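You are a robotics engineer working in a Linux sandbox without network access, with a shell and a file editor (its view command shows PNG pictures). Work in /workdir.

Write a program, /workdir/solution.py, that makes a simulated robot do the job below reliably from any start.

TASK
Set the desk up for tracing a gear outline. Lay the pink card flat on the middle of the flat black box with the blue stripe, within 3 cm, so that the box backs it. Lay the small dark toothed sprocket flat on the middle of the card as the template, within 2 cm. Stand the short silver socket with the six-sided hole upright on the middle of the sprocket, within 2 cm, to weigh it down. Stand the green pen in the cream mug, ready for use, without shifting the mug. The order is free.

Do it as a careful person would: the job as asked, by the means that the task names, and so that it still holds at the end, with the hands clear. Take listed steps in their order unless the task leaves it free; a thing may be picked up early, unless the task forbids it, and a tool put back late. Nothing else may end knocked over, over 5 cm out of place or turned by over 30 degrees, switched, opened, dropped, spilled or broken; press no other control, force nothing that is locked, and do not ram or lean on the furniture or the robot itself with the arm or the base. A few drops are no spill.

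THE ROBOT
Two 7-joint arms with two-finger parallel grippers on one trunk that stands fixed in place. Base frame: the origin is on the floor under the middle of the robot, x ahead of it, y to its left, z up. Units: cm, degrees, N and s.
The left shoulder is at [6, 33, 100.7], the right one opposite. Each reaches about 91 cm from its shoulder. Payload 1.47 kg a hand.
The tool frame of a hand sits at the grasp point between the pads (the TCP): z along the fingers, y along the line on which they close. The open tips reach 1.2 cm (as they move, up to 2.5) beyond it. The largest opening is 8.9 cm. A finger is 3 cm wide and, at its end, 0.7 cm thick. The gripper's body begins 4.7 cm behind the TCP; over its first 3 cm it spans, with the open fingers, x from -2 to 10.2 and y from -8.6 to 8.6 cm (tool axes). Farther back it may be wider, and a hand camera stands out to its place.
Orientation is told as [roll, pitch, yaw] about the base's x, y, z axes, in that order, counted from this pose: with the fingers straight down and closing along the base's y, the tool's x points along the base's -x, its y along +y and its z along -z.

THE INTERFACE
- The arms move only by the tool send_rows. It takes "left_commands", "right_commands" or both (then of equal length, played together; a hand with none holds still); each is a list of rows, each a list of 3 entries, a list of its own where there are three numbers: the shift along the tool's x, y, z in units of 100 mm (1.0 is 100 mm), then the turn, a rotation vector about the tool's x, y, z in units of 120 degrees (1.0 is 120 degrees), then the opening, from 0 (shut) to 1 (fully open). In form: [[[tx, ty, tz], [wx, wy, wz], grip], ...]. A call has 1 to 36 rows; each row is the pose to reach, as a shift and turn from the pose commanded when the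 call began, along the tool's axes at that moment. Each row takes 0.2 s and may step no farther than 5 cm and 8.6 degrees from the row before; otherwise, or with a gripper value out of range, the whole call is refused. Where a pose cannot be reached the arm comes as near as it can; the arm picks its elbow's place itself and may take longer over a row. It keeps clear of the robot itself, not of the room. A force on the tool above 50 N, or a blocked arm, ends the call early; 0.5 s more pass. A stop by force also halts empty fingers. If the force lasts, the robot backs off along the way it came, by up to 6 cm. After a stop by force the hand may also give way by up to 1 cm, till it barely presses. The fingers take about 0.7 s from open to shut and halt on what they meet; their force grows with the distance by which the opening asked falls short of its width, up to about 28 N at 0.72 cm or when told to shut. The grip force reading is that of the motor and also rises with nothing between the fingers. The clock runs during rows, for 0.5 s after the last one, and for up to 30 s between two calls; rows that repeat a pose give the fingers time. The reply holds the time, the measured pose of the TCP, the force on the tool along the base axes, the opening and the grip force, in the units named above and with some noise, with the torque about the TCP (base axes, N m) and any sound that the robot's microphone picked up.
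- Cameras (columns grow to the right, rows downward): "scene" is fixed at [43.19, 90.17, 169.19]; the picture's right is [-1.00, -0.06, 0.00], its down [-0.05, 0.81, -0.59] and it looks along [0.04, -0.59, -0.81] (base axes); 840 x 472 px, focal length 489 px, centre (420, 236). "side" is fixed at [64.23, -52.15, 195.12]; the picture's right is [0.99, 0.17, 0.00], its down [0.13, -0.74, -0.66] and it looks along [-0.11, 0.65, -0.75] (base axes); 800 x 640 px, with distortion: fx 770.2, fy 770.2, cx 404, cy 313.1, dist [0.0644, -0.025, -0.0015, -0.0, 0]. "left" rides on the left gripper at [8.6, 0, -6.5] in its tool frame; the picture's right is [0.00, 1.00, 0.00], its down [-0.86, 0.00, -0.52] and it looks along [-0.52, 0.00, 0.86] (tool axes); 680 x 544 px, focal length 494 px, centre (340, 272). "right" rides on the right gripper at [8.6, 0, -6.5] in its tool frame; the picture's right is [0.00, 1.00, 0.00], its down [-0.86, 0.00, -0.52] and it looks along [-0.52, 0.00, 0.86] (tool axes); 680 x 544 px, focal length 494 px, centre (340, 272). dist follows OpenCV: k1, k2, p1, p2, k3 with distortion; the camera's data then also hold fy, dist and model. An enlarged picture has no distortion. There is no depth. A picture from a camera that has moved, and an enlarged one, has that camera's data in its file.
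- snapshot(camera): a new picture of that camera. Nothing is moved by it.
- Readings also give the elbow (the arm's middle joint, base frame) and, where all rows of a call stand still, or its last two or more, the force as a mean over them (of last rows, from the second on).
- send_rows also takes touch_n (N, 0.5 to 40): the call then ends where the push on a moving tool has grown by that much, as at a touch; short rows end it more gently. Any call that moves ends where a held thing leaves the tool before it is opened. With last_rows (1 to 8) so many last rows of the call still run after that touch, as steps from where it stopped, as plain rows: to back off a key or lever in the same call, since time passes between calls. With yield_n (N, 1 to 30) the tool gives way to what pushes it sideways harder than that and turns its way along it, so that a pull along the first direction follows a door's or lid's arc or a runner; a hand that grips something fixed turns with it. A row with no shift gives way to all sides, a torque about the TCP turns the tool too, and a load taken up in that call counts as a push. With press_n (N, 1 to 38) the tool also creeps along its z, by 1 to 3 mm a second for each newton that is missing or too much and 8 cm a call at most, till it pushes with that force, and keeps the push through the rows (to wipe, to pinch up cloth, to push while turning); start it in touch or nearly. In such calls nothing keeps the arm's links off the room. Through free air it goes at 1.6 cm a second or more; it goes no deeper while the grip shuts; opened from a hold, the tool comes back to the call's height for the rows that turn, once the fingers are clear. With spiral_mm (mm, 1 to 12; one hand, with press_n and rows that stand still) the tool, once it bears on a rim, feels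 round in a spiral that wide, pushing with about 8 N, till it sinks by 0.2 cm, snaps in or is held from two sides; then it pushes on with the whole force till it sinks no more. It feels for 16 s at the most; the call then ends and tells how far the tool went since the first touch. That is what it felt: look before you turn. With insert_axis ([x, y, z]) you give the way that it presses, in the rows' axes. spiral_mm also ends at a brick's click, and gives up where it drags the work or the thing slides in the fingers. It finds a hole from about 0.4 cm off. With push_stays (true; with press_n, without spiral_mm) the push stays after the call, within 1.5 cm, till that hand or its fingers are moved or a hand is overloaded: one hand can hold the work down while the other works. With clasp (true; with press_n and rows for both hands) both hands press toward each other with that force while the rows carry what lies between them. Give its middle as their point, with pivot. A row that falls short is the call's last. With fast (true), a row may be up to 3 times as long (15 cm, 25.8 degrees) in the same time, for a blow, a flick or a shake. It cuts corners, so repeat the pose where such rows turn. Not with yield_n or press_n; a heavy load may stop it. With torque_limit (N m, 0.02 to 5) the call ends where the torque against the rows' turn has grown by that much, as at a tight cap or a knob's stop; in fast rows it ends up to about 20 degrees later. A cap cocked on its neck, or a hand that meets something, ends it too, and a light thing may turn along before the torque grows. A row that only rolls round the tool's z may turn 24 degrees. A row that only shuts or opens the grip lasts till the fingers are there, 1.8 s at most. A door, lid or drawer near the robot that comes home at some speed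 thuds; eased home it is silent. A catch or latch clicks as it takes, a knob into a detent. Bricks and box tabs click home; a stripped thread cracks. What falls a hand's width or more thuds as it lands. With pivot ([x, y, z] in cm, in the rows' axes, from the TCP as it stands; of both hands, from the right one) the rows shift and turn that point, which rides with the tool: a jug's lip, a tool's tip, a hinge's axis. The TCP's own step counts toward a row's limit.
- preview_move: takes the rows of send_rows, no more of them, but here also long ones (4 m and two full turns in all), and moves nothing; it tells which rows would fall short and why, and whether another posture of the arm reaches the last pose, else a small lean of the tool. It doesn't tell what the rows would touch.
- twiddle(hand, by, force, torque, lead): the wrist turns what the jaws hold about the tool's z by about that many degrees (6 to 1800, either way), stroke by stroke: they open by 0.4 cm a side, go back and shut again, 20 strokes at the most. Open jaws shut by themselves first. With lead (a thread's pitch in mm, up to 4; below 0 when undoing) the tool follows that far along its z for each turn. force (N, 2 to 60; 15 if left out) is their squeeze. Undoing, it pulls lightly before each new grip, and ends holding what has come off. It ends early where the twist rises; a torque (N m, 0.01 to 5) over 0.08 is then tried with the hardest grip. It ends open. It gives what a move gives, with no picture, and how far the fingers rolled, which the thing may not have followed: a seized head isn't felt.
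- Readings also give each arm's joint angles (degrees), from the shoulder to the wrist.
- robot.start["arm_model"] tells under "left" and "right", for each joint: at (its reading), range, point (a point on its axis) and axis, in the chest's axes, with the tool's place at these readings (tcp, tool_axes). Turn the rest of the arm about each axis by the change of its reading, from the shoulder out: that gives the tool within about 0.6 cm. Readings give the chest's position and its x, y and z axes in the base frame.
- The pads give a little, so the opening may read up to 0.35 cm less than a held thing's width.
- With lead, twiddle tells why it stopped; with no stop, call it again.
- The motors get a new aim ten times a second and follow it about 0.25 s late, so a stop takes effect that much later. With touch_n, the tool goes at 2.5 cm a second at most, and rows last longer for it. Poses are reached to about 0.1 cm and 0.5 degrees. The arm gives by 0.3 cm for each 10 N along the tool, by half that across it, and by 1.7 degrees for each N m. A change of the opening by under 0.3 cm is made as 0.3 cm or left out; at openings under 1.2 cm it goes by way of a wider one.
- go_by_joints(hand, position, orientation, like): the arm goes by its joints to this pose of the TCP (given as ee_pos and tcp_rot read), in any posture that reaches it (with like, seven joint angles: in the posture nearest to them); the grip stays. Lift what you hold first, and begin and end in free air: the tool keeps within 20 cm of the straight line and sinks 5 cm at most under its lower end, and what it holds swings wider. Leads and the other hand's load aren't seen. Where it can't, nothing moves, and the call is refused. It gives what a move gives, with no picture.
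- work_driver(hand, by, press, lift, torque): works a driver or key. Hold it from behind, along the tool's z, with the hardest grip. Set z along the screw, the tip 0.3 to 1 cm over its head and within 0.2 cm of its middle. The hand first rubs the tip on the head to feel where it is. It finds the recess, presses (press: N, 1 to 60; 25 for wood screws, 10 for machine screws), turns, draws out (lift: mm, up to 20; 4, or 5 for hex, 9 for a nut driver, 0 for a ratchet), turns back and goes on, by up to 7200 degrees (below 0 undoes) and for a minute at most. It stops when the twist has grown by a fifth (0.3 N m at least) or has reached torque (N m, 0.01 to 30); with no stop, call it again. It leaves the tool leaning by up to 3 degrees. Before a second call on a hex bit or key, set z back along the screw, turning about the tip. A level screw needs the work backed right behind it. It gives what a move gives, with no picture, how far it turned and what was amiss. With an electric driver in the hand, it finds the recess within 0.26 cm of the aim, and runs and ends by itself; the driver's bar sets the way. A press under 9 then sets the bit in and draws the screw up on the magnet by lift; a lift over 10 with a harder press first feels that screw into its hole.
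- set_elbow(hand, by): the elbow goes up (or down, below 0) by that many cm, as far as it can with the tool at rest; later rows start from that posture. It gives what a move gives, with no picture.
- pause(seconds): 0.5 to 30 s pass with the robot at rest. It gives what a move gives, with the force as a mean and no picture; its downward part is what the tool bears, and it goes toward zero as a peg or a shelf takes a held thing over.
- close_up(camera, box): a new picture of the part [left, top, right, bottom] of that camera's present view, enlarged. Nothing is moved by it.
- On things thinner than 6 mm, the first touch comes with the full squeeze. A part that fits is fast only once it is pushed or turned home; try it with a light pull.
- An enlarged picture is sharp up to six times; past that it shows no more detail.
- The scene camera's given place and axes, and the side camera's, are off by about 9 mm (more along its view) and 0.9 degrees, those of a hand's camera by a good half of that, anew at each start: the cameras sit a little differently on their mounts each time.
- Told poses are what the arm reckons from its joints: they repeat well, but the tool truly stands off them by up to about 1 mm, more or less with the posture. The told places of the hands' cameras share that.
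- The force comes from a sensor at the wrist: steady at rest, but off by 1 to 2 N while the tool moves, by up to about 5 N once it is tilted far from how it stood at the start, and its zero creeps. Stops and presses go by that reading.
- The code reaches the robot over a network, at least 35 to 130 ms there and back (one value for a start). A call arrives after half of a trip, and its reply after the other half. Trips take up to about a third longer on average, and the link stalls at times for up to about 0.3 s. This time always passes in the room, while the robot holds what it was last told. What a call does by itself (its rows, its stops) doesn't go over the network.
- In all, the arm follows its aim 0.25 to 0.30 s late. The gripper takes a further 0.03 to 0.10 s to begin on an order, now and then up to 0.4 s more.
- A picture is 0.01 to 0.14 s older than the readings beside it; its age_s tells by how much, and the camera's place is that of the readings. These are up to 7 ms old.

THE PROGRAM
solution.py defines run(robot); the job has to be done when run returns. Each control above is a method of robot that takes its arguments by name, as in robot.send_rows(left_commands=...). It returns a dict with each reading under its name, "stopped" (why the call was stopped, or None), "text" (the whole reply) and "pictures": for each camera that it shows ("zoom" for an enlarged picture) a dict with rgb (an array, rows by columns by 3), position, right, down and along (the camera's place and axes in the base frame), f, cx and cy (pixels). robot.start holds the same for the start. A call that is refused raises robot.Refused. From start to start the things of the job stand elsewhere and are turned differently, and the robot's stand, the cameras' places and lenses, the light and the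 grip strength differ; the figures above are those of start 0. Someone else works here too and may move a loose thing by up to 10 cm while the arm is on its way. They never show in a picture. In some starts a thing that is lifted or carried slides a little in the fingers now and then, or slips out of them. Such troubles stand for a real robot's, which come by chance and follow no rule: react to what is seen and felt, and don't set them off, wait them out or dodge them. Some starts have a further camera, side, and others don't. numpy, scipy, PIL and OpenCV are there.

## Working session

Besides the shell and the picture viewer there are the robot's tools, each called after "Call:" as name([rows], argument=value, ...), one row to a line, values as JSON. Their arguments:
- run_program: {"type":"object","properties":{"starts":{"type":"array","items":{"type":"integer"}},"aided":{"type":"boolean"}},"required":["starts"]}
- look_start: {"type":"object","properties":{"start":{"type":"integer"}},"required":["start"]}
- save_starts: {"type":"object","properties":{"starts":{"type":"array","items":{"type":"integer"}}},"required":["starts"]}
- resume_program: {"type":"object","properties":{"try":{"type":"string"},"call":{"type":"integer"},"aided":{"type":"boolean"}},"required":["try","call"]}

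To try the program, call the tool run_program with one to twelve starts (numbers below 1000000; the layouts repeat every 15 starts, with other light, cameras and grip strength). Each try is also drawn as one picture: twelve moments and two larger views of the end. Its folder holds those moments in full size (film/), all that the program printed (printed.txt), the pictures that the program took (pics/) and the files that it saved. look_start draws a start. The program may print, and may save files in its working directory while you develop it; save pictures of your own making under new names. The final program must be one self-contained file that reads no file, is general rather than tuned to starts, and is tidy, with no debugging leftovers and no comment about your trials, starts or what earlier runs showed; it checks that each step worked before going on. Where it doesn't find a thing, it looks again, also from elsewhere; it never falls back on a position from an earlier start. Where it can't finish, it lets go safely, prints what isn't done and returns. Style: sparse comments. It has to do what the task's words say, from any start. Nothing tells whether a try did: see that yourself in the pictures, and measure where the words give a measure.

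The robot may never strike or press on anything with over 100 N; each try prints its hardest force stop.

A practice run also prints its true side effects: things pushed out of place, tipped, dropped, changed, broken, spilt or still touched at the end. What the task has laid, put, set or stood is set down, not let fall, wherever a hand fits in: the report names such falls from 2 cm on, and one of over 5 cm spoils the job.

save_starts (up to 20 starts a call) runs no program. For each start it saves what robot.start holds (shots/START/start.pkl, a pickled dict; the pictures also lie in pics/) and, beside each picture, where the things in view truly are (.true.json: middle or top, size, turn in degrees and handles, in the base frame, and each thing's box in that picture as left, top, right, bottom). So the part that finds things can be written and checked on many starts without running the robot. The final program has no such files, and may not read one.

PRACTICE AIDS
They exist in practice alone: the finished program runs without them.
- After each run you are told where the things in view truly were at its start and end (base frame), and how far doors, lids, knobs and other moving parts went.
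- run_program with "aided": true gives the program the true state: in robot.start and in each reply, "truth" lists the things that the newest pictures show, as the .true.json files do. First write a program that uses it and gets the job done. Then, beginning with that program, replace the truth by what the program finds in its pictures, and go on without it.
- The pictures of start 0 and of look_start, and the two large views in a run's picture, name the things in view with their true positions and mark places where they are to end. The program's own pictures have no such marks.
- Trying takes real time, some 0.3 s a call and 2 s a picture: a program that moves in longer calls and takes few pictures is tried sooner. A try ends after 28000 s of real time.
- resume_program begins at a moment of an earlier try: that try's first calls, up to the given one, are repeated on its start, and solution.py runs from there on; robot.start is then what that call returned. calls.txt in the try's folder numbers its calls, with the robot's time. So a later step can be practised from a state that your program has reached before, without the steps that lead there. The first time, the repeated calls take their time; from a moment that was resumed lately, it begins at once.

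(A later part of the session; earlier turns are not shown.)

View /workdir/runs/042_start1005/film.png

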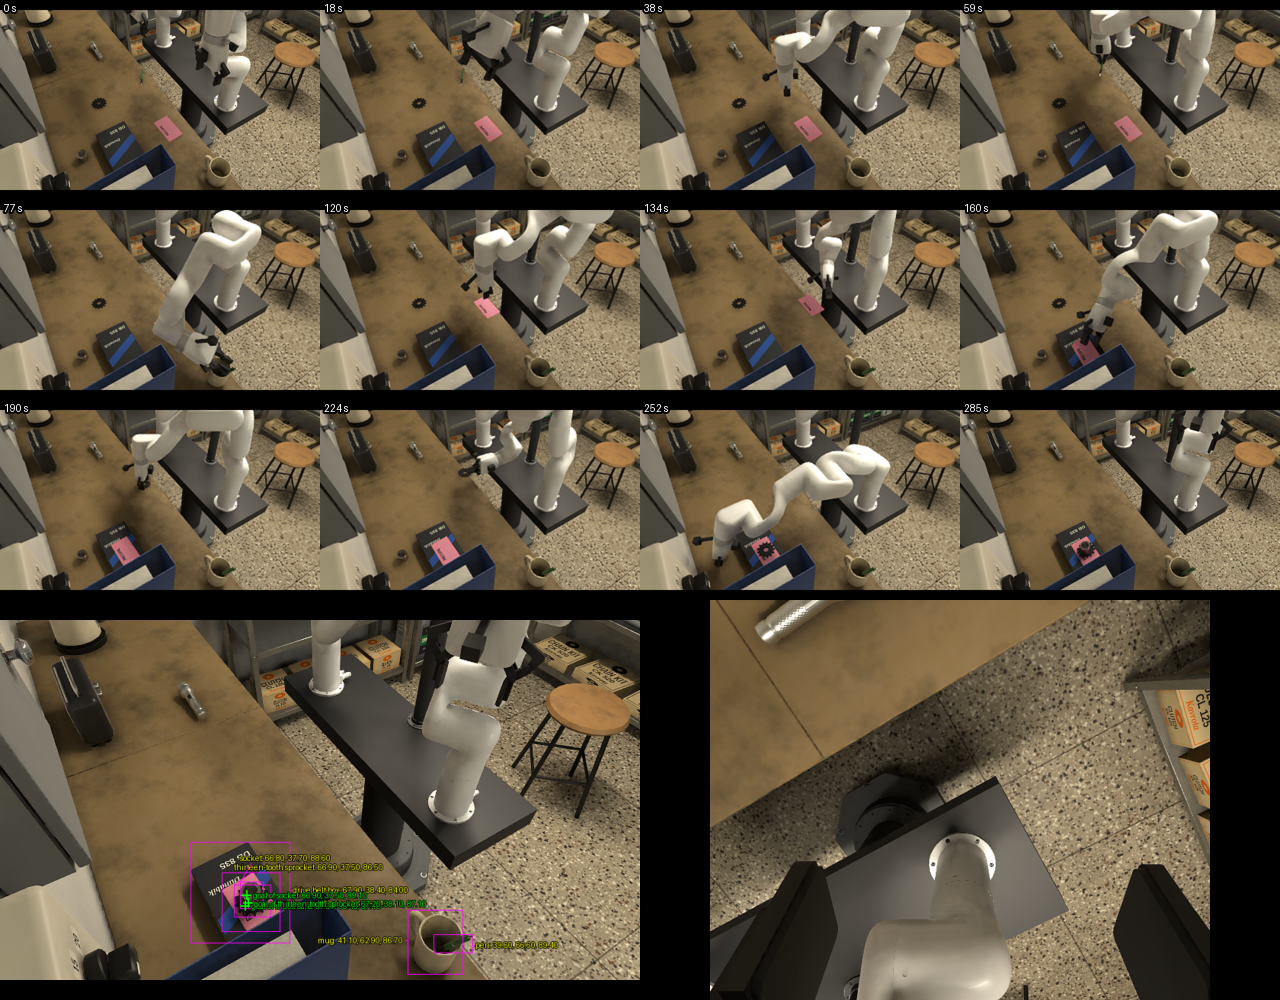

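View /workdir/runs/042_start1015/film.png

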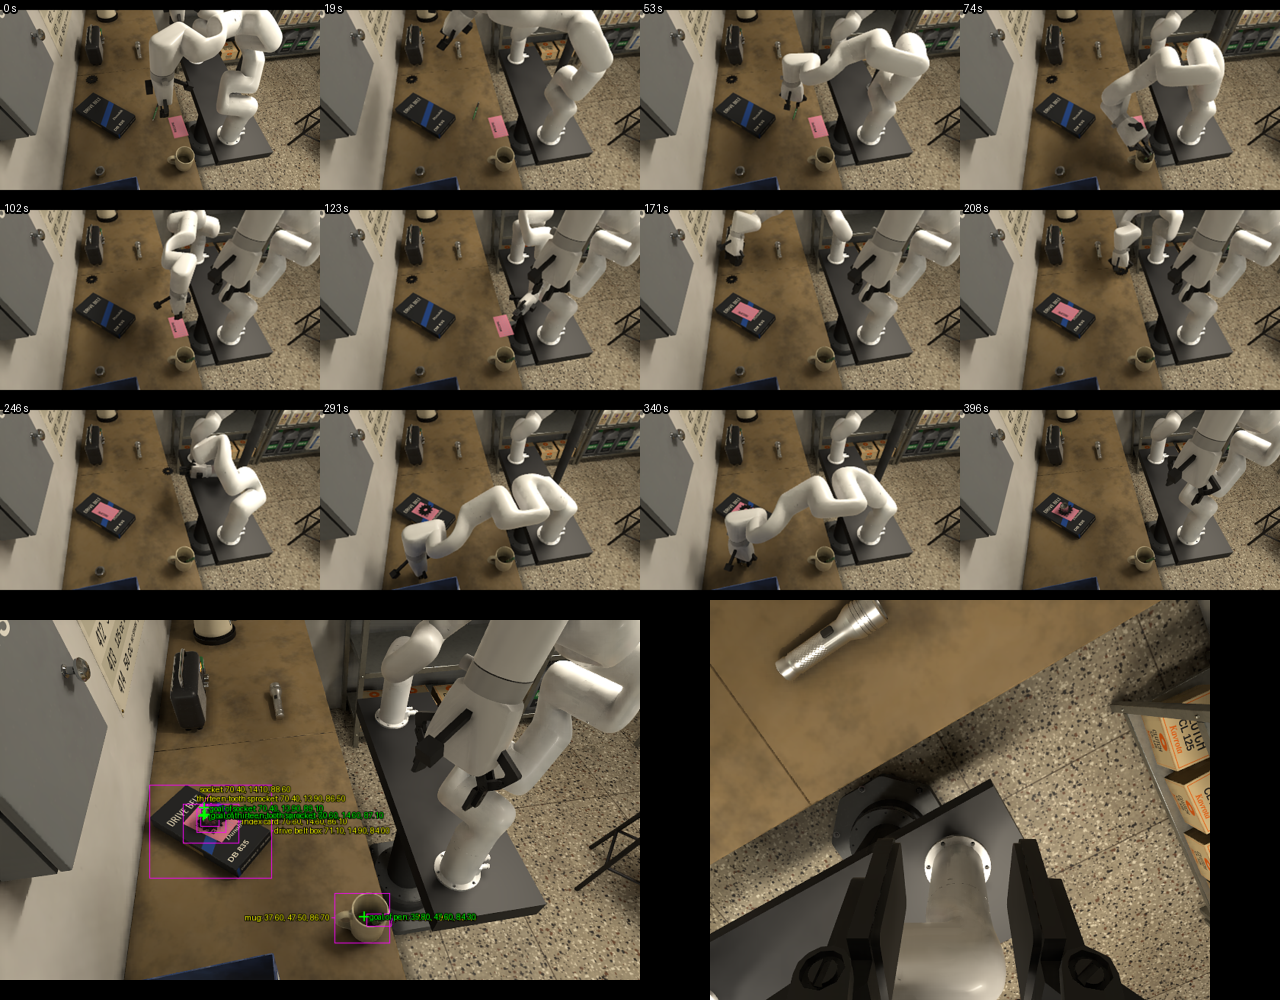

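```bash
cd /workdir && sed -n 1160,1560p solution.py
```

```text
def view_pose(eye, heading, slant):
    tool = aim(heading, slant - CAMERA_SLANT)
    return np.asarray(eye, float) - tool @ CAMERA_MOUNT, tool


class Lookout:
    """Keeps the room's model up to date with the hand cameras."""

    def __init__(self, robot):
        self.robot, self.room = robot, Room()
        readings = dict(robot.start)
        self.arms = left, right = [Arm(robot, side, readings, self.room) for side in ("left", "right")]
        left.other, right.other = right, left
        self.things = self.room.things
        self.last_seen = {}
        self.fallen, self.once_lost = set(), set()
        self.misses = []
        self.calibration = None
        self.desk_tones = {}
        self.overview = [self.photograph(arm, robot.start) for arm in self.arms if arm.side in robot.start["pictures"]]

    def best(self, approaches, arms=None):
        """The arm and the approach that cost least, or None."""
        found = [(arm, ranked[0]) for arm in arms or self.arms for ranked in [arm.rank(approaches)] if ranked]
        return min(found, key=lambda pair: pair[1].cost + 2 * pair[0].parked, default=None)

    def photograph(self, arm, reply=None):
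        data = (reply or self.robot.snapshot(camera=arm.side))["pictures"][arm.side]
        picture = Picture(data, arm.side, arm.pose, arm.opening, self.desk_tones.get(arm.side), arm.load)
        self.desk_tones[arm.side] = picture.desk_tone
        if self.calibration:
            picture.set_mount(self.calibration.mount(arm.side))
            picture.mask_hand(0.25)
        return picture

    def survey(self, shift):
        """Look the desk over with both hands, from places moved by the shift, and feel its height."""
        pictures = list(self.overview)
        for arm in self.arms[::-1]:
            for eye, heading, slant in FIRST_VIEWS:
                pose = view_pose((eye + shift) * [1, arm.sign, 1], heading * arm.sign, slant)
                for approach in arm.rank([Approach([pose], arm.opening)])[:1]:
                    arm.go(approach)
                    pictures.append(self.photograph(arm))
        calibration = Calibration(pictures)
        self._model(pictures, calibration.level)
        calibration.pin_level(self._feel_desk())
        self._model(pictures, calibration.level)
        self.calibration = calibration

    def _model(self, pictures, level):
        self.room.level, self.room.heights = level, None
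        for picture in pictures:
            picture.mask_hand(0.25)
        measure_desk(self.room, pictures)
        self.things.clear()
        for name in ("box", "mug", "card", "pen", "sprocket", "socket"):
            found = [thing for picture in pictures for thing in [detect(picture, self.room, [name])] if thing]
            if found:
                self.note(max(found, key=lambda thing: merit(thing.score, thing.in_view)))
        map_clutter(self.room, pictures)

    def free_spots(self, near, skip=(), room_needed=7.0):
        """Places on the bare desk, those near the given one and with room around them first."""
        room = self.room
        grid = np.meshgrid(np.arange(room.front + 8, room.back - 8, 2.0), np.arange(*room.ends, 2.0), room.level)
        spots = np.stack(grid, -1).reshape(-1, 3)
        free = room.distance(spots + Z * 0.5, ("desk", *skip))
        cost = norm(spots[:, :2] - near[:2]) - 3 * np.minimum(free, 11.0)
        return [spots[i] for i in np.argsort(cost) if free[i] > room_needed]

    def _feel_desk(self):
        for spot in self.free_spots(np.array([45.0, 15.0]), room_needed=4.5)[:200:10]:
            downs = [(spot + Z * tip_reach(3.6), aim(heading)) for heading in range(0, 360, 30)]
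            found = self.best([Approach([raised(down, 7), raised(down, 1.5), down], 3.6, ("", "desk"))
                               for down in downs])
            if found:
                arm, approach = found
                arm.go(approach)
                arm.move(raised(approach.poses[-1], 2.5), opening=3.6)
                touched = arm.feel(raised(approach.poses[-1], -2.5), stride=0.25)
                level = arm.pose[0][2] - tip_reach(3.6)
                arm.move(approach.poses[0])
                if touched:
                    return level
        raise Setback("the desk's top was not felt")

    def note(self, thing):
        self.things[thing.name] = self.last_seen[thing.name] = thing
        return thing

    def sight(self, picture, name, least_seen=0.6):
        """Note the thing if the picture shows it. One that was once lost may have tumbled over."""
        kinds = [kind for kind in SEARCH if kind.endswith(name)] if name in self.once_lost else [name]
        thing = picture and detect(picture, self.room, kinds, least_seen, self.last_seen.get(name))
        return thing and self.note(thing)

    def watch(self, arm, name, least_seen=0.5):
        """The thing as the hand's camera shows it once it lies still; None, and forgotten, if it is not in view."""
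        before = self.things.get(name)
        for _ in range(5):
            seen = self.sight(self.photograph(arm), name, least_seen)
            if not seen and not before or seen and before and apart(seen.foot, before.foot) < 0.5:
                break
            before = seen
            self.robot.pause(seconds=0.6)
        if not seen and name in self.things:
            place = self.things.pop(name).foot
            if any(apart(place, missed) < 1.5 for missed in self.misses):
                arm.shunned.append(arm.joints)
            self.misses.append(place)
        return seen

    def view(self, point, distance=30.0):
        """A picture of the point from about that far, taken as nearly from above as an arm manages."""
        busy = [arm for arm in self.arms if arm.held]
        load = busy[0].load if busy else None
        for slants in ((0, -12, 12), (-25, 25, -38, -50)):
            views = []
            for slant, heading in itertools.product(slants, range(0, 360, 30)):
                eye = point - distance * aim(heading, slant)[:, 2]
                views.append(Approach([view_pose(eye, heading, slant)], FULL_OPENING, (), load, abs(slant) / 15))
            found = self.best(views, busy)
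            if found:
                arm, approach = found
                arm.go(approach)
                if not busy:
                    arm.set_opening(FULL_OPENING)
                return self.photograph(arm)
        return None

    def search(self, name):
        """Look for a thing where it was last seen, then all over the desk."""
        room = self.room
        self.things.pop(name, None)
        places = [np.array([x, y, room.level]) for x in (room.front + 14, room.back - 16)
                  for y in np.arange(room.ends[0] + 14, room.ends[1], 24.0)]
        last = self.last_seen[name].foot if name in self.last_seen else np.array([room.front + 25, 15, room.level])
        for place in [last] + sorted(places, key=lambda place: apart(place, last)):
            picture = self.view(place, 36.0)
            if self.sight(picture, name):
                map_clutter(room, [picture])
                return self.things[name]
        self.once_lost.add(name)
        raise Setback(f"the {name} was not found")

    def find(self, name):
        return self.things.get(name) or self.search(name)


# ---------------------------------------------------------------- sliding

HOVER = 10.0
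FLAT_OPENING = 3.6
SLIDING_PRESS = 7.0


def tips_on(point, heading, lean, opening):
    """The tool pose whose fingertips come down on the point's level, with the point between their lowest parts."""
    tool, side = aim(heading, lean), 1.0 if lean >= 0 else -1.0
    corner = point - side * along(heading) * np.interp(abs(lean), [0, 12, 45], [1.5, 0.6, 0.0])
    return corner - tool @ [1.5 * side, 0, tip_reach(opening)], tool


def moved_with(pose, before, after):
    """The tool pose that keeps its place on a thing that went from before to after."""
    spin = turn(Z, after.yaw - before.yaw)
    return after.foot + spin @ (pose[0] - before.foot), spin @ pose[1]


def stage(thing, goal, longest):
    """The level step from the thing towards the goal, that long at the most."""
    return (goal - thing.foot) * [1, 1, 0] * min(1.0, longest / max(apart(thing.foot, goal), 0.1))


class Slider(Lookout):
    """Moves low things by pressing on them with both fingertips."""

    def __init__(self, robot):
        super().__init__(robot)
        self.snags = []

    def beneath(self, point):
        return ("desk", *(name for name in STACK if name in self.things and self.things[name].covers(point)))

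    def slide_route(self, thing, goal):
        """Places for the thing's middle on a clear way to the goal, or None."""
        def clear(a, b, margin):
            steps = np.linspace(a, b, 2 + int(apart(a, b)))[:, None] - start + thing.outline() + Z * 0.3
            gaps = self.room.distance(steps, ("desk", thing.name)).min(1)
            return gaps.min() > min(margin, gaps[0 if a is start else -1] - 0.1)

        start = thing.foot
        if clear(start, goal, 1.2):
            return [goal]
        corners = [np.array([x, y, goal[2]]) for x in np.arange(goal[0] + 2, start[0] + 8, 3.0)
                   for y in np.arange(min(goal[1], start[1]) - 18, max(goal[1], start[1]) + 18, 3.0)]
        corners.sort(key=lambda corner: apart(start, corner) + apart(corner, goal))
        return next(([corner, goal] for corner in corners
                     if apart(start, corner) > 3 and clear(start, corner, 1.2) and clear(corner, goal, 2.2)), None)

    def slides(self, thing, goal, inset=0.0):
        """Ways to press on the thing, that far beyond its middle, and draw it one stage towards the goal."""
        touches, approaches = (thing.name, *self.beneath(thing.foot)), []
        course = along(bearing(goal - thing.foot))
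        snagged = sum(max(0.0, course @ tried) ** 2 for place, tried in self.snags if apart(place, thing.foot) < 3)
        spins, leans = ((90, 270), (0,)) if thing.name == "pen" else (range(0, 360, 15), (0, -15, -30))
        for spin, lean in itertools.product(spins, leans):
            steps = np.outer(np.linspace(0, 1, 6), stage(thing, goal, 13.0 if lean else 24.0))
            poses = [tips_on(thing.top + inset * X + step, thing.yaw + spin, lean, FLAT_OPENING) for step in steps]
            askew = 0.0 if thing.name in ROUND else abs(wrap(spin + 90, 180))
            approaches.append(Approach([backed(poses[0], HOVER), *poses, backed(poses[-1], HOVER)], FLAT_OPENING,
                                       touches, cost=askew / 30 + abs(lean) / 4 + 15 * snagged))
        return approaches

    def confirm(self, arm, thing, within):
        seen = self.watch(arm, thing.name)
        if not seen or apart(seen.foot, thing.foot) > within:
            raise Setback(f"the {thing.name} is no longer where it was")
        return seen

    def slide(self, arm, approach, thing):
        name = thing.name
        arm.go(approach)
        arm.set_opening(FLAT_OPENING)
        seen = self.confirm(arm, thing, 1.0)
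        first = moved_with(approach.poses[1], thing, replace(seen, yaw=thing.yaw))
        arm.move(raised(first, 0.8))
        if not arm.feel(raised(first, -0.6), stride=0.2):
            raise Setback(f"the {name} was not felt")
        if name != "pen" and bare_share(self.photograph(arm), seen) > 0.17:
            self.leave(arm, seen)
            raise Setback(f"the {name} is not under the fingers")
        goal = thing.foot + approach.poses[-2][0] - approach.poses[1][0]
        end = arm.commanded[0] + stage(seen, goal, 50.0), first[1]
        rows = [(*arm.commanded, arm.grip)] * 4 + arm.rows([end], 0.8)
        stopped = arm.play(rows + rows[-1:] * 2, press_n=SLIDING_PRESS, touch_n=25.0)
        meant = (arm.pose[0] - first[0]) * [1, 1, 0]
        after = self.leave(arm, replace(seen, foot=seen.foot + meant))
        if after and apart(after.foot, seen.foot) < 0.5 * norm(meant) - 0.5:
            self.snags.append((after.foot, along(bearing(meant))))
        if stopped:
            raise Setback(f"the {name}'s slide was stopped: {stopped}")

    def leave(self, arm, thing):
        """Lift the fingers off a thing that should now lie so; returns how it does lie."""
        self.fallen.discard(thing.name)
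        self.note(thing)
        lifted = raised(arm.commanded, 1.0)
        arm.play(arm.rows([lifted], 0.5))
        arm.move(backed(lifted, HOVER - 1))
        return self.watch(arm, thing.name)


# ---------------------------------------------------------------- picking and placing

# Width between the pads, opening on the way in, and height of the fingertips above the thing's foot.
GRIPS = {"pen": (1.1, 3.6, 0.06), "sprocket": (7.2, FULL_OPENING, 0.06), "socket": (4.2, 7.1, 0.7)}
LEANS = {"pen": (0, 10, 20), "sprocket": (0, -8, 8, -15, 15, -22), "socket": (0, -10, 10, -20, 20, -30, -40, -50)}


def landed(thing, grip, pose):
    """How a thing, taken in the tool pose grip, comes to rest when it is let go in the other."""
    spin = pose[1] @ grip[1].T
    foot = pose[0] + spin @ (thing.middle - grip[0]) - Z * thing.size[2] / 2
    if spin[2, 2] > 0.9:
        return replace(thing, foot=foot, yaw=thing.yaw + bearing(spin[:, 0]))
    mouth = spin @ {"socket": Z, "lying socket": along(thing.yaw), "upturned socket": -Z}[thing.kind]
    return Thing({1: "socket", 0: "lying socket", -1: "upturned socket"}[round(mouth[2])], foot, bearing(mouth))


def way_down(pose, height, aside=0.0):
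    """Poses that lead down to this one, from that high and that far away from the camera's side, and back out."""
    hover = pose[0] + Z * height - along(bearing(pose[1][:, 0])) * aside, pose[1]
    return [hover, raised(pose, height), pose, raised(pose, 1.0), backed(pose, 7.0), backed(pose, 13.0)]


class Handler(Slider):
    """Takes things from above and sets them down."""

    def reach(self, arm, approaches):
        """Go to the beginning of the best of the approaches; returns its poses."""
        ranked = arm.rank(approaches)
        if not ranked:
            raise Setback(f"the {arm.side} arm has no way to set its load down")
        # The socket is heavy and can roll, so it is not swung about if that can be helped.
        for approach in ranked if arm.held[0].name == "socket" else ():
            if approach.cost < ranked[0].cost + 8 and arm.glide(approach):
                return approach.poses
        arm.go(ranked[0])
        return ranked[0].poses

    def bring(self, arm, name, approaches_to):
        """Bring the load before the named thing; returns the poses that lead on to it as it now stands."""
        for _ in range(4):
            target = self.find(name)
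            poses = self.reach(arm, approaches_to(target))
            seen = self.watch(arm, name, 0.4)
            if seen and apart(seen.foot, target.foot) < 1.5:
                return [(tcp + seen.foot - target.foot, tool) for tcp, tool in poses]
        raise Setback(f"the {name} could not be kept in view")

    def grasps(self, thing, lean):
        width, opening, clearance = GRIPS[thing.name]
        if thing.name == "pen":
            # Only when it is held near its end does it reach the mug's floor.
            holds = [(thing.place(shift * X), thing.yaw, cost) for shift, cost in ((-4.6, 0), (-1.0, 15), (2.5, 15))]
        elif thing.kind == "lying socket":
            # Only with the camera on the mouth's side can it be stood up at once.
            holds = [(thing.place(shift * X), thing.yaw + spin, cost + 10 * abs(shift))
                     for spin, cost in ((180, 0.0), (0, 15.0)) for shift in (0.0, 1.0, -1.0)]
        elif thing.name == "sprocket":
            # Two teeth face each other squarely when a tooth or a notch points along the heading.
            holds = [(thing.foot + along(heading) * 0.44 * (-1) ** k * (lean != 0), heading, 0.0)
                     for k, heading in enumerate(thing.yaw + np.arange(26) * 180 / 13)]
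        else:
            holds = [(thing.foot, heading, 0.0) for heading in np.arange(0, 360, 15.0)]
        touches = (thing.name, *self.beneath(thing.foot))
        poses = [(tips_on(point + Z * clearance, heading, lean, width), cost) for point, heading, cost in holds]
        return [Approach([backed(pose, HOVER), backed(pose, 4.0), pose], opening, touches, cost=cost + abs(lean) / 8)
                for pose, cost in poses]

    def settings(self, thing, grip, foot):
        """Ways to set a thing, held in this pose, down as it stood before."""
        load, touches = held_spheres(thing, grip), (thing.name, *self.beneath(foot))
        poses = [moved_with(grip, thing, replace(thing, foot=foot, yaw=yaw)) for yaw in np.arange(0, 360, 15.0)]
        # From this far aside the camera sees the place past the load.
        aside = np.interp(grip[1][2, 0], [-0.35, 0.0, 0.75], [2.6, 4.5, 7.0])
        return [Approach(way_down(pose, 3.5, aside), GRIPS[thing.name][1], touches, load) for pose in poses]

    def rollings(self, socket, grip, foot):
        """Ways to set the socket down with most of a quarter turn about the pads; it settles the rest by itself."""
        load, approaches = held_spheres(socket, grip), []
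        for heading, pitch in itertools.product(range(0, 360, 15), (66, 74, 82)):
            spin = turn(Z, heading) @ turn(grip[1][:, 1], pitch)
            pose = foot + Z * 2.4 + spin @ (grip[0] - socket.middle), spin @ grip[1]
            approaches.append(Approach(way_down(pose, 6.0), GRIPS["socket"][1], ("socket", "desk"), load,
                                       (90 - pitch) / 4))
        return [] if landed(socket, grip, pose).kind == "upturned socket" else approaches

    def insertions(self, pen, grip, mug):
        """Ways to lower the pen, held in this pose, tip first into the mug."""
        load, tip = held_spheres(pen, grip), pen.place([pen.size[0] / 2, 0, 0.5])

        def pose(tip_at, heading, slant):
            spin = turn(Z, heading + 180) @ turn(Y, 90 - slant) @ turn(Z, -pen.yaw)
            return tip_at + spin @ (grip[0] - tip), spin @ grip[1]

        approaches = []
        for heading, slant in itertools.product(range(0, 360, 15), (0, 12)):
            inside = pose(mug.foot + Z * 0.7, heading, slant)
            # Pitched down on the way, so that the fingers do not hide the mug.
            aside = pose(mug.top + Z * 3.5 - along(heading) * 17.0, heading, 44 - angle_between(grip[1], aim(pen.yaw)))
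            approaches.append(Approach([aside, raised(inside, mug.size[2] + 2.0), raised(inside, 5.0), inside],
                                       GRIPS["pen"][1], ("pen", "mug", "desk"), load, (12 - slant) / 12))
        return approaches

    def plan_grasp(self, thing, sequel):
        """The arm and grasp from which one of the sequel's approaches can best follow, or None."""
        plans = []
        for lean in LEANS[thing.name]:
            if plans and min(plan[0] for plan in plans) < abs(lean) / 8 + 9:
                break
            for arm in self.arms:
                for grasp in arm.rank(self.grasps(thing, lean))[:1]:
                    for after in arm.rank(sequel(grasp.poses[-1]), grasp.joints)[:1]:
                        plans.append((grasp.cost + after.cost, arm, grasp))
        return min(plans, key=lambda plan: plan[0])[1:] if plans else None

    def close_on(self, arm, approach, thing):
        """Grip the thing, following it if it lies a little differently; returns how it lies and the tool's pose."""
        name, (width, opening, clearance) = thing.name, GRIPS[thing.name]
        arm.go(approach)
        arm.set_opening(opening)
        pose = approach.poses[2]
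        for distance in (HOVER, 4.0):
            arm.move(backed(pose, distance))
            seen = self.confirm(arm, thing, 1.5)
            if name == "sprocket":
                turned = wrap(seen.yaw - thing.yaw, 360 / 13)
            else:
                turned = 0.0 if thing.kind in ROUND else wrap(seen.yaw - thing.yaw)
            if abs(turned) > 15 or seen.kind != thing.kind:
                raise Setback(f"the {name} has turned")
            seen = replace(seen, yaw=thing.yaw + turned)
            pose, thing = moved_with(pose, thing, seen), seen
        del self.things[name]
        if name == "socket":
            arm.move(backed(pose, 3.6))
            if arm.feel(pose, 4.0, 0.5):
                raise Setback("the fingers met something on the way to the socket")
        else:
            # The fingertips advance as they shut: feel the surface, then rise by that much.
            rise = clearance + (tip_reach(width) - tip_reach(opening)) * -pose[1][2, 2]
            arm.move(raised(pose, thing.size[2] + 0.4 - rise), stride=1.5)
            if arm.feel(raised(pose, -rise - 0.6), stride=0.2):
                felt = arm.pose[0][2] + rise - pose[0][2]
                if felt > 0.4:
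                    raise Setback(f"the fingers came down on the {name}")
                pose, thing = raised(pose, felt), replace(thing, foot=thing.foot + Z * felt)
            arm.move(pose)
```

```bash
cd /workdir && sed -n 1560,1960p solution.py
```

```text
            arm.move(pose)
        arm.shut()
        if abs(arm.opening - width + 0.1) > 0.5:
            arm.set_opening(opening)
            raise Setback(f"the fingers did not close on the {name}")
        return thing, pose

    def grasp(self, arm, approach, thing):
        thing, pose = self.close_on(arm, approach, thing)
        self.fallen.discard(thing.name)
        arm.take(thing, pose)
        arm.move(raised(pose, 1.0), stride=0.5)
        arm.move(backed(raised(pose, 1.0), 6.0), stride=2.0)

    def set_down(self, arm, poses):
        thing, grip = arm.held
        _, above, pose, *way_out = poses
        arm.move(above, stride=1.2)
        if not (arm.feel(raised(pose, 1.0)) or arm.feel(raised(pose, -0.8), stride=0.15)):
            raise Setback(f"nothing took the {thing.name}'s weight")
        if arm.pose[0][2] > pose[0][2] + 2.0:
            raise Setback(f"the {thing.name} met something on its way down")
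        self.note(landed(thing, grip, pose))
        arm.release(GRIPS[thing.name][1])
        arm.move(*way_out, stride=2.0)
        self.watch(arm, thing.name)

    def relocate(self, thing, ways, least_distance=0.0):
        """Set the thing down in one of these ways on a free place that both hands reach; returns whether it could."""
        middle = np.array([self.room.front + 20, 0.0])
        for foot in self.free_spots(middle, (thing.name,), thing.size[0] / 2 + 3.5)[:90:6]:
            far_enough = apart(foot, thing.foot) >= least_distance
            plan = far_enough and self.plan_grasp(thing, lambda grip: ways(thing, grip, foot))
            if plan:
                self.grasp(*plan, thing)
                self.set_down(plan[0], self.reach(plan[0], ways(*plan[0].held, foot)))
                return True
        return False

    def set_aside(self, thing):
        if self.relocate(thing, self.settings, 6.0):
            return
        if thing.name != "pen":
            raise Setback(f"the {thing.name} is out of reach")
        self.draw_out(thing)

    def draw_out(self, pen):
        """Slide the pen along itself to where the fingers have room on both sides."""
        for distance in (4, -4, 7, -7, 11, -11, 15, -15, 20, -20, 24, -24):
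            there = replace(pen, foot=pen.place(distance * X))
            on_desk = there.outline()[:, 0].min() > self.room.front
            straight = on_desk and len(self.slide_route(pen, there.foot) or ()) == 1
            roomy = [replace(grasp, opening=grasp.opening + 2) for grasp in self.grasps(there, 0)]
            found = straight and self.best(roomy) and self.best(self.slides(pen, there.foot))
            if found:
                return self.slide(*found, pen)
        raise Setback("the pen is out of reach")

    def stand_socket(self):
        sprocket, socket = self.find("sprocket"), self.find("socket")
        if socket.kind != "socket":
            return self.relocate(socket, self.rollings) or self.set_aside(socket)
        plan = self.plan_grasp(socket, lambda grip: self.settings(socket, grip, sprocket.top))
        if not plan:
            return self.set_aside(socket)
        arm = plan[0]
        self.grasp(*plan, socket)
        self.set_down(arm, self.bring(arm, "sprocket", lambda sprocket: self.settings(*arm.held, sprocket.top)))

    def stand_pen(self):
        pen, mug = self.find("pen"), self.find("mug")
        plan = self.plan_grasp(pen, lambda grip: self.insertions(pen, grip, mug))
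        if not plan:
            return self.set_aside(pen)
        arm = plan[0]
        self.grasp(*plan, pen)
        aside, above, _, inside = self.bring(arm, "mug", lambda mug: self.insertions(*arm.held, mug))
        arm.move(above, stride=2.0)
        if arm.feel(raised(inside, 1.5), 2.5, 0.5):
            raise Setback("the pen met something on its way into the mug")
        arm.feel(raised(inside, -1.2), 1.5, 0.15)
        arm.release(3.0)
        self.room.pen_in_mug = True
        self.last_seen["pen"] = replace(pen, foot=self.things["mug"].foot)
        arm.move(raised(inside, 6.0), stride=1.0)
        arm.move(above, aside)
        self.check_pen(self.photograph(arm))

    def check_pen(self, picture):
        mug = self.sight(picture, "mug", 0.4)
        self.room.pen_in_mug = bool(mug) and green_within_rim(picture, mug) > 0.3


# ---------------------------------------------------------------- flat things

# How far inside the desk's edge a flat thing's middle stays while the rest overhangs.
LEDGE = 0.9
# How far beyond its middle it is pressed, so that the fingers stay over the desk.
INSET = {"card": 1.6, "sprocket": 0.8}
# A long move ends that far short; a short slide does the rest.
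SHORT_OF_EDGE = {"card": 2.5, "sprocket": 5.0}


class FlatHandler(Handler):
    """Brings a flat thing over the desk's front edge, takes it there by its faces and lays it down."""

    def shifts(self, sprocket, goal, leans=(0,)):
        """Ways to take the sprocket by its rim and bring it one stage towards the goal."""
        steps = np.outer(np.linspace(0.1, 1, 10), stage(sprocket, goal, 40.0))
        grasps = [grasp for lean in leans for grasp in self.grasps(sprocket, lean)]
        for grasp in grasps:
            tcp, tool = grasp.poses[-1]
            grasp.poses += [(tcp + step, tool) for step in steps] + [backed((tcp + steps[-1], tool), HOVER)]
        return grasps

    def shift(self, arm, approach, sprocket):
        """The hold on the rim is shallow, so the sprocket only just clears the surface and its joins."""
        seen, grip = self.close_on(arm, approach, sprocket)
        goal = sprocket.foot + approach.poses[-2][0] - approach.poses[2][0]
        end = grip[0] + stage(seen, goal, 50.0), grip[1]
        stopped = arm.play(arm.rows([raised(grip, 0.5)], 0.25)) or arm.play(arm.rows([raised(end, 0.5)], 1.3))
        if not stopped:
            arm.play(arm.rows([raised(end, -0.5)], 0.15), touch_n=2.5)
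        arm.release(FULL_OPENING, 3)
        self.leave(arm, replace(seen, foot=seen.foot + (arm.pose[0] - grip[0]) * [1, 1, 0]))
        if stopped:
            raise Setback(f"the sprocket's shift was stopped: {stopped}")

    def edge_pinches(self, thing):
        """Ways to take the thing by its faces where it overhangs the front edge, and lift it in over the desk."""
        ray = thing.middle - np.outer(np.arange(0, 8, 0.05), X)
        rim = ray[thing.covers(ray)][-1]
        approaches = []
        for heading, roll in itertools.product(range(-50, 51, 10), (90, -90)):
            depth = min(self.room.front - 0.35 - rim[0] - 1.5 * abs(np.sin(np.radians(heading))), 2.2)
            tool = aim(heading, 90, roll)
            pose = rim + [depth, 0, 0.1] - tool[:, 2] * tip_reach(0), tool
            lift = [(pose[0] + X * inward + Z * up, tool) for inward, up in ((0, 3), (2.5, 5), (4, 8))]
            if depth > 1.1:
                approaches.append(Approach([backed(pose, 6.0), pose, *lift], FLAT_OPENING, (thing.name,),
                                           held_spheres(thing, pose), abs(heading) / 30 + 6 * (2.2 - depth) ** 2))
        return approaches

    def layings(self, thing, grip, foot, yaw):
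        """Ways to bring the thing, held in this pose, down at the foot with its far edge first."""
        load, touches, approaches = held_spheres(thing, grip), (thing.name, *self.beneath(foot)), []
        for spin, share, pitch in itertools.product(np.arange(0, 360, 15.0), (0.0, 0.5), (26, 32, 38)):
            laid = replace(thing, foot=foot, yaw=yaw + spin)
            tcp, tool = moved_with(grip, thing, laid)
            heading, inward = bearing(tool[:, 2]), bearing(foot - tcp - tool[:, 2] * tip_reach(0))
            skew = share * wrap(inward - heading)
            downhill = along(heading + skew)
            tilt = np.degrees(np.arcsin(np.sin(np.radians(pitch)) / np.cos(np.radians(skew))))
            rim = laid.outline()
            hinge, tip = rim[(rim @ downhill).argmax()], turn(np.cross(Z, downhill), tilt)
            # The far edge creeps on a little as the thing is let down.
            pose = hinge + tip @ (tcp - hinge) - 0.8 * along(inward), tip @ tool
            steep = turn(np.cross(Z, along(heading)), 50) @ tool
            askew = 0.0 if thing.name in ROUND else np.interp(abs(wrap(spin, 180)), [0, 30, 55, 90], [0, 2.5, 7, 4])
            cost = askew + (tip @ (foot - hinge))[2] + abs(pitch - 32) / 6
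            approaches.append(Approach([(foot - 17 * steep[:, 2], steep), raised(pose, 3.5), pose], FLAT_OPENING,
                                       touches, load, cost))
        return approaches

    def lay_down(self, arm, poses):
        """Rest the load's far edge, then let its near edge down on the lower finger and draw that away."""
        thing = arm.held[0]
        hover, above, pose = poses
        arm.move(above, stride=2.0)
        if not arm.feel(raised(pose, 0.8), 1.5):
            arm.feel(raised(pose, -0.8), 1.5, 0.15)
        if arm.pose[0][2] > pose[0][2] + 2.5:
            raise Setback(f"the {thing.name} met something on its way down")
        tcp, tool = arm.commanded

        def room_below(opening):
            spheres = carried(np.vstack([finger_spheres(opening), hand_spheres(opening)]), tcp[None], tool[None])
            return self.room.gap(spheres, (thing.name,))[0]

        opening = next((wide for wide in np.arange(FULL_OPENING, 2.0, -0.3) if room_below(wide) > 0.3), 2.0)
        arm.release(opening, 12)
        self.last_seen[thing.name] = replace(thing, foot=hover[0] + 17 * hover[1][:, 2])
        low = tcp - Z * np.clip(room_below(opening) - 0.4, 0.0, 2.0)
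        back = along(bearing(tool[:, 2])) * 3.5
        arm.move((low, tool), (low - back, tool), stride=0.5)
        arm.move(backed((low - back, tool), 3.0), hover)
        self.watch(arm, thing.name)

    def plan_pinch(self, thing, below):
        """The cost, the arm and the pinch from which the thing is best laid on the one below, or None."""
        plans = []
        for arm in self.arms:
            for pinch in arm.rank(self.edge_pinches(thing))[:2]:
                for laying in arm.rank(self.layings(thing, pinch.poses[1], below.top, below.yaw), pinch.joints)[:1]:
                    plans.append((pinch.cost + laying.cost, arm, pinch))
        return min(plans, key=lambda plan: plan[0], default=None)

    def plan_move(self, thing, below, aside):
        """The cost and the next move of bringing the thing to the edge, that far to its side, or None."""
        goal = np.array([self.room.front + LEDGE, thing.foot[1] + aside, thing.foot[2]])
        route = self.slide_route(thing, goal)
        pinch = route and self.plan_pinch(replace(thing, foot=goal), below)
        if not pinch:
            return None
        far = apart(thing.foot, goal) > 9 or abs(aside) > 0
        route[-1] = goal + SHORT_OF_EDGE[thing.name] * X * far
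        found = far and thing.name == "sprocket" and self.best(self.shifts(thing, route[0]))
        action = self.shift if found else self.slide
        found = found or self.best(self.slides(thing, route[0], INSET[thing.name]))
        return found and (pinch[0] + found[1].cost + abs(aside) / 3 + 3 * len(route), action, *found)

    def carry_over(self, arm, pinch, thing):
        name, (_, grip, *lift) = thing.name, pinch.poses
        arm.set_opening(FLAT_OPENING)
        arm.go(pinch)
        if arm.feel(grip, 3.0, 0.4):
            if norm(arm.pose[0] - grip[0]) > 0.5:
                raise Setback(f"the fingers met something on the way to the {name}")
            grip = backed((arm.pose[0], grip[1]), 0.25)
            arm.move(grip)
        arm.shut()
        del self.things[name]
        if not 0.1 < arm.opening < thing.size[2] + 0.3:
            arm.set_opening(FLAT_OPENING)
            raise Setback(f"the fingers did not close on the {name}")
        arm.take(thing, grip)
        arm.move(*lift, stride=1.5)
        self.lay_down(arm, self.bring(arm, BELOW[name], lambda below: self.layings(thing, grip, below.top, below.yaw)))

    def nudge(self, thing, goal):
        found = thing.name == "sprocket" and self.best(self.shifts(thing, goal, LEANS["sprocket"]))
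        if found:
            return self.shift(*found, thing)
        found = self.best(self.slides(thing, goal))
        if not found:
            raise Setback(f"the {thing.name} is out of reach")
        self.slide(*found, thing)

    def lay(self, name, onto):
        below, thing = self.find(onto), self.find(name)
        if self.things["box"].covers(thing.foot):
            return self.nudge(thing, below.top)
        pinch = thing.foot[0] < self.room.front + LEDGE + 0.55 and self.plan_pinch(thing, below)
        plans = [(pinch[0], self.carry_over, *pinch[1:])] if pinch else []
        for aside in (0, 6, -6, 12, -12, 18, -18, 24, -24, 32, -32, 40, -40)[len(plans):]:
            if plans and min(plan[0] for plan in plans) < abs(aside) / 3 + 24:
                break
            plans += filter(None, [self.plan_move(thing, below, aside)])
        if not plans:
            raise Setback(f"there is no way to bring the {name} to the desk's edge")
        _, action, arm, approach = min(plans, key=lambda plan: plan[0])
        action(arm, approach, thing)

# ---------------------------------------------------------------- the job

# How far each middle may lie from the one below it.
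TOLERANCE = {"card": 3.0, "sprocket": 2.0, "socket": 2.0}
WORDING = {
    "survey": "the desk could not be surveyed",
    "pen": "the pen does not stand in the mug",
    "card": "the card does not lie on the middle of the box",
    "sprocket": "the sprocket does not lie on the middle of the card",
    "socket": "the socket does not stand on the middle of the sprocket",
    "check": "the result could not be checked",
}
MOST_TURNS, MOST_SETBACKS = 24, 8


class Job(FlatHandler):
    def __init__(self, robot):
        super().__init__(robot)
        self.checked = False

    def in_place(self, name):
        thing, below = self.things.get(name), self.things.get(BELOW[name])
        if not thing or not below or thing.kind != name or name in self.fallen:
            return False
        # What already carries something is disturbed only if it has to be.
        laden = any(thing.covers(self.things[other].foot) for other in STACK[STACK.index(name) + 1:]
                    if other in self.things)
        return apart(thing.foot, below.foot) < TOLERANCE[name] * (0.92 if laden else 0.75)

    def undone(self):
        if not self.calibration:
            return list(WORDING)[:-1]
        stack = list(itertools.dropwhile(self.in_place, BELOW))
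        return ["pen"] * (not self.room.pen_in_mug) + stack or ["check"] * (not self.checked)

    def hindrance(self, name):
        """The topmost thing that lies on the named one or where it is to go."""
        thing, below = self.things[name], self.things[BELOW[name]]
        places = thing, replace(thing, foot=below.top, yaw=below.yaw)
        others = [self.things[other] for other in ("pen", *STACK[:STACK.index(name):-1]) if other in self.things]
        for other in others:
            if any(place.covers(np.vstack([other.outline(), other.foot]), 0.3).any() for place in places):
                return other
        return None

    def advance(self, step, tries):
        """Do the next piece of work towards the step."""
        self.checked = False
        if step == "survey":
            return self.survey(np.array([-2.0, 3.0, 1.0]) * (tries % 3))
        if step == "check":
            return self.check()
        if step == "pen":
            if "pen" not in self.things:
                self.check_pen(self.view(self.find("mug").top))
            return self.room.pen_in_mug or self.stand_pen()
        for name in STACK[:STACK.index(step) + 1]:
            if name not in self.things:
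                return self.search(name)
        hindrance = self.hindrance(step)
        if hindrance:
            return self.set_aside(hindrance)
        return self.stand_socket() if step == "socket" else self.lay(step, BELOW[step])

    def check(self):
        self.check_pen(self.view(self.find("mug").top))
        picture = self.view(self.things["box"].top, 36.0)
        for name in STACK:
            if not self.sight(picture, name):
                self.search(name)
        self.checked = True

    def recover(self):
        """After a setback: empty hands, in free air."""
        for arm in self.arms:
            if arm.held and not arm.held_width:
                self.note_slip(arm)
            arm.withdraw()
            if arm.held:
                self.put_down(arm)

    def note_slip(self, arm):
        thing, grip = arm.held
        arm.shut()
        if arm.opening > 0.12:
            return arm.take(thing, grip)
        tcp, tool = arm.pose
        spot = tcp + tool @ grip[1].T @ (thing.foot - grip[0])
        self.last_seen[thing.name] = replace(thing, foot=np.array([*spot[:2], self.room.level]))
        self.fallen.add(thing.name)
        self.once_lost.add(thing.name)
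        arm.release(1.5, 2)

    def put_down(self, arm):
        """Put what the hand holds on a free place nearby."""
        thing, grip = arm.held
        pinched = abs(grip[1][2, 2]) < 0.3
        for foot in self.free_spots(arm.pose[0], room_needed=thing.size[0] / 2 + 2.5)[:150:6]:
            ways = self.layings(thing, grip, foot, 90.0) if pinched else self.settings(thing, grip, foot)
            for approach in arm.rank(ways)[:1]:
                arm.go(approach)
                return (self.lay_down if pinched else self.set_down)(arm, approach.poses)
        raise Setback(f"there is no place to put the {thing.name} down")

    def let_go(self, arm):
        """The last resort: lower the load where it is, until it rests on something."""
        arm.held_width = 0.0
        arm.feel(raised(arm.pose, self.room.level - arm.pose[0][2]))
        arm.move(raised(arm.pose, 1.3 * abs(arm.pose[1][2, 1])))
        arm.release(min(FULL_OPENING, arm.opening + 2.5))
        arm.move(backed(arm.pose, 8.0), stride=1.5)

    def attempt(self, action, *arguments):
        try:
            action(*arguments)
        except Setback as setback:
            print(f"Setback: {setback}")
            return False
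        return True

    def settle(self):
        if not any(self.attempt(self.recover) for _ in range(3)):
            for arm in self.arms:
                if arm.held:
                    self.attempt(self.let_go, arm)

    def work(self):
        turns, setbacks = Counter(), Counter()
        while True:
            undone = self.undone()
            ready = [step for step in undone if BELOW.get(step) not in undone and (self.calibration or step == "survey")
                     and turns[step] < MOST_TURNS and setbacks[step] < MOST_SETBACKS]
            if not ready:
                break
            step = min(ready, key=lambda step: setbacks[step] // 3)
            if not self.attempt(self.advance, step, turns[step]):
                setbacks[step] += 1
                self.settle()
            turns[step] += 1
        for arm in sorted(self.arms, key=lambda arm: arm.parked):
            self.attempt(arm.park)
        return undone


def run(robot):
    undone = Job(robot).work()
    print("Not done: " + "; ".join(WORDING[step] for step in undone) + "." if undone else "The desk is set up.")
```

```bash
cd /workdir && head -5 runs/042_start1015/calls.txt | cut -c1-250; for s in 1007 1009 1010 1011 1015; do echo == $s; grep -n -i "left the tool\|stopped" runs/042_start$s/calls.txt | cut -c1-220; done
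```

```text
1 3.9 s go_by_joints
2 7.2 s go_by_joints
3 7.4 s snapshot
4 9.0 s go_by_joints
5 9.2 s snapshot
== 1007
== 1009
== 1010
== 1011
== 1015
```

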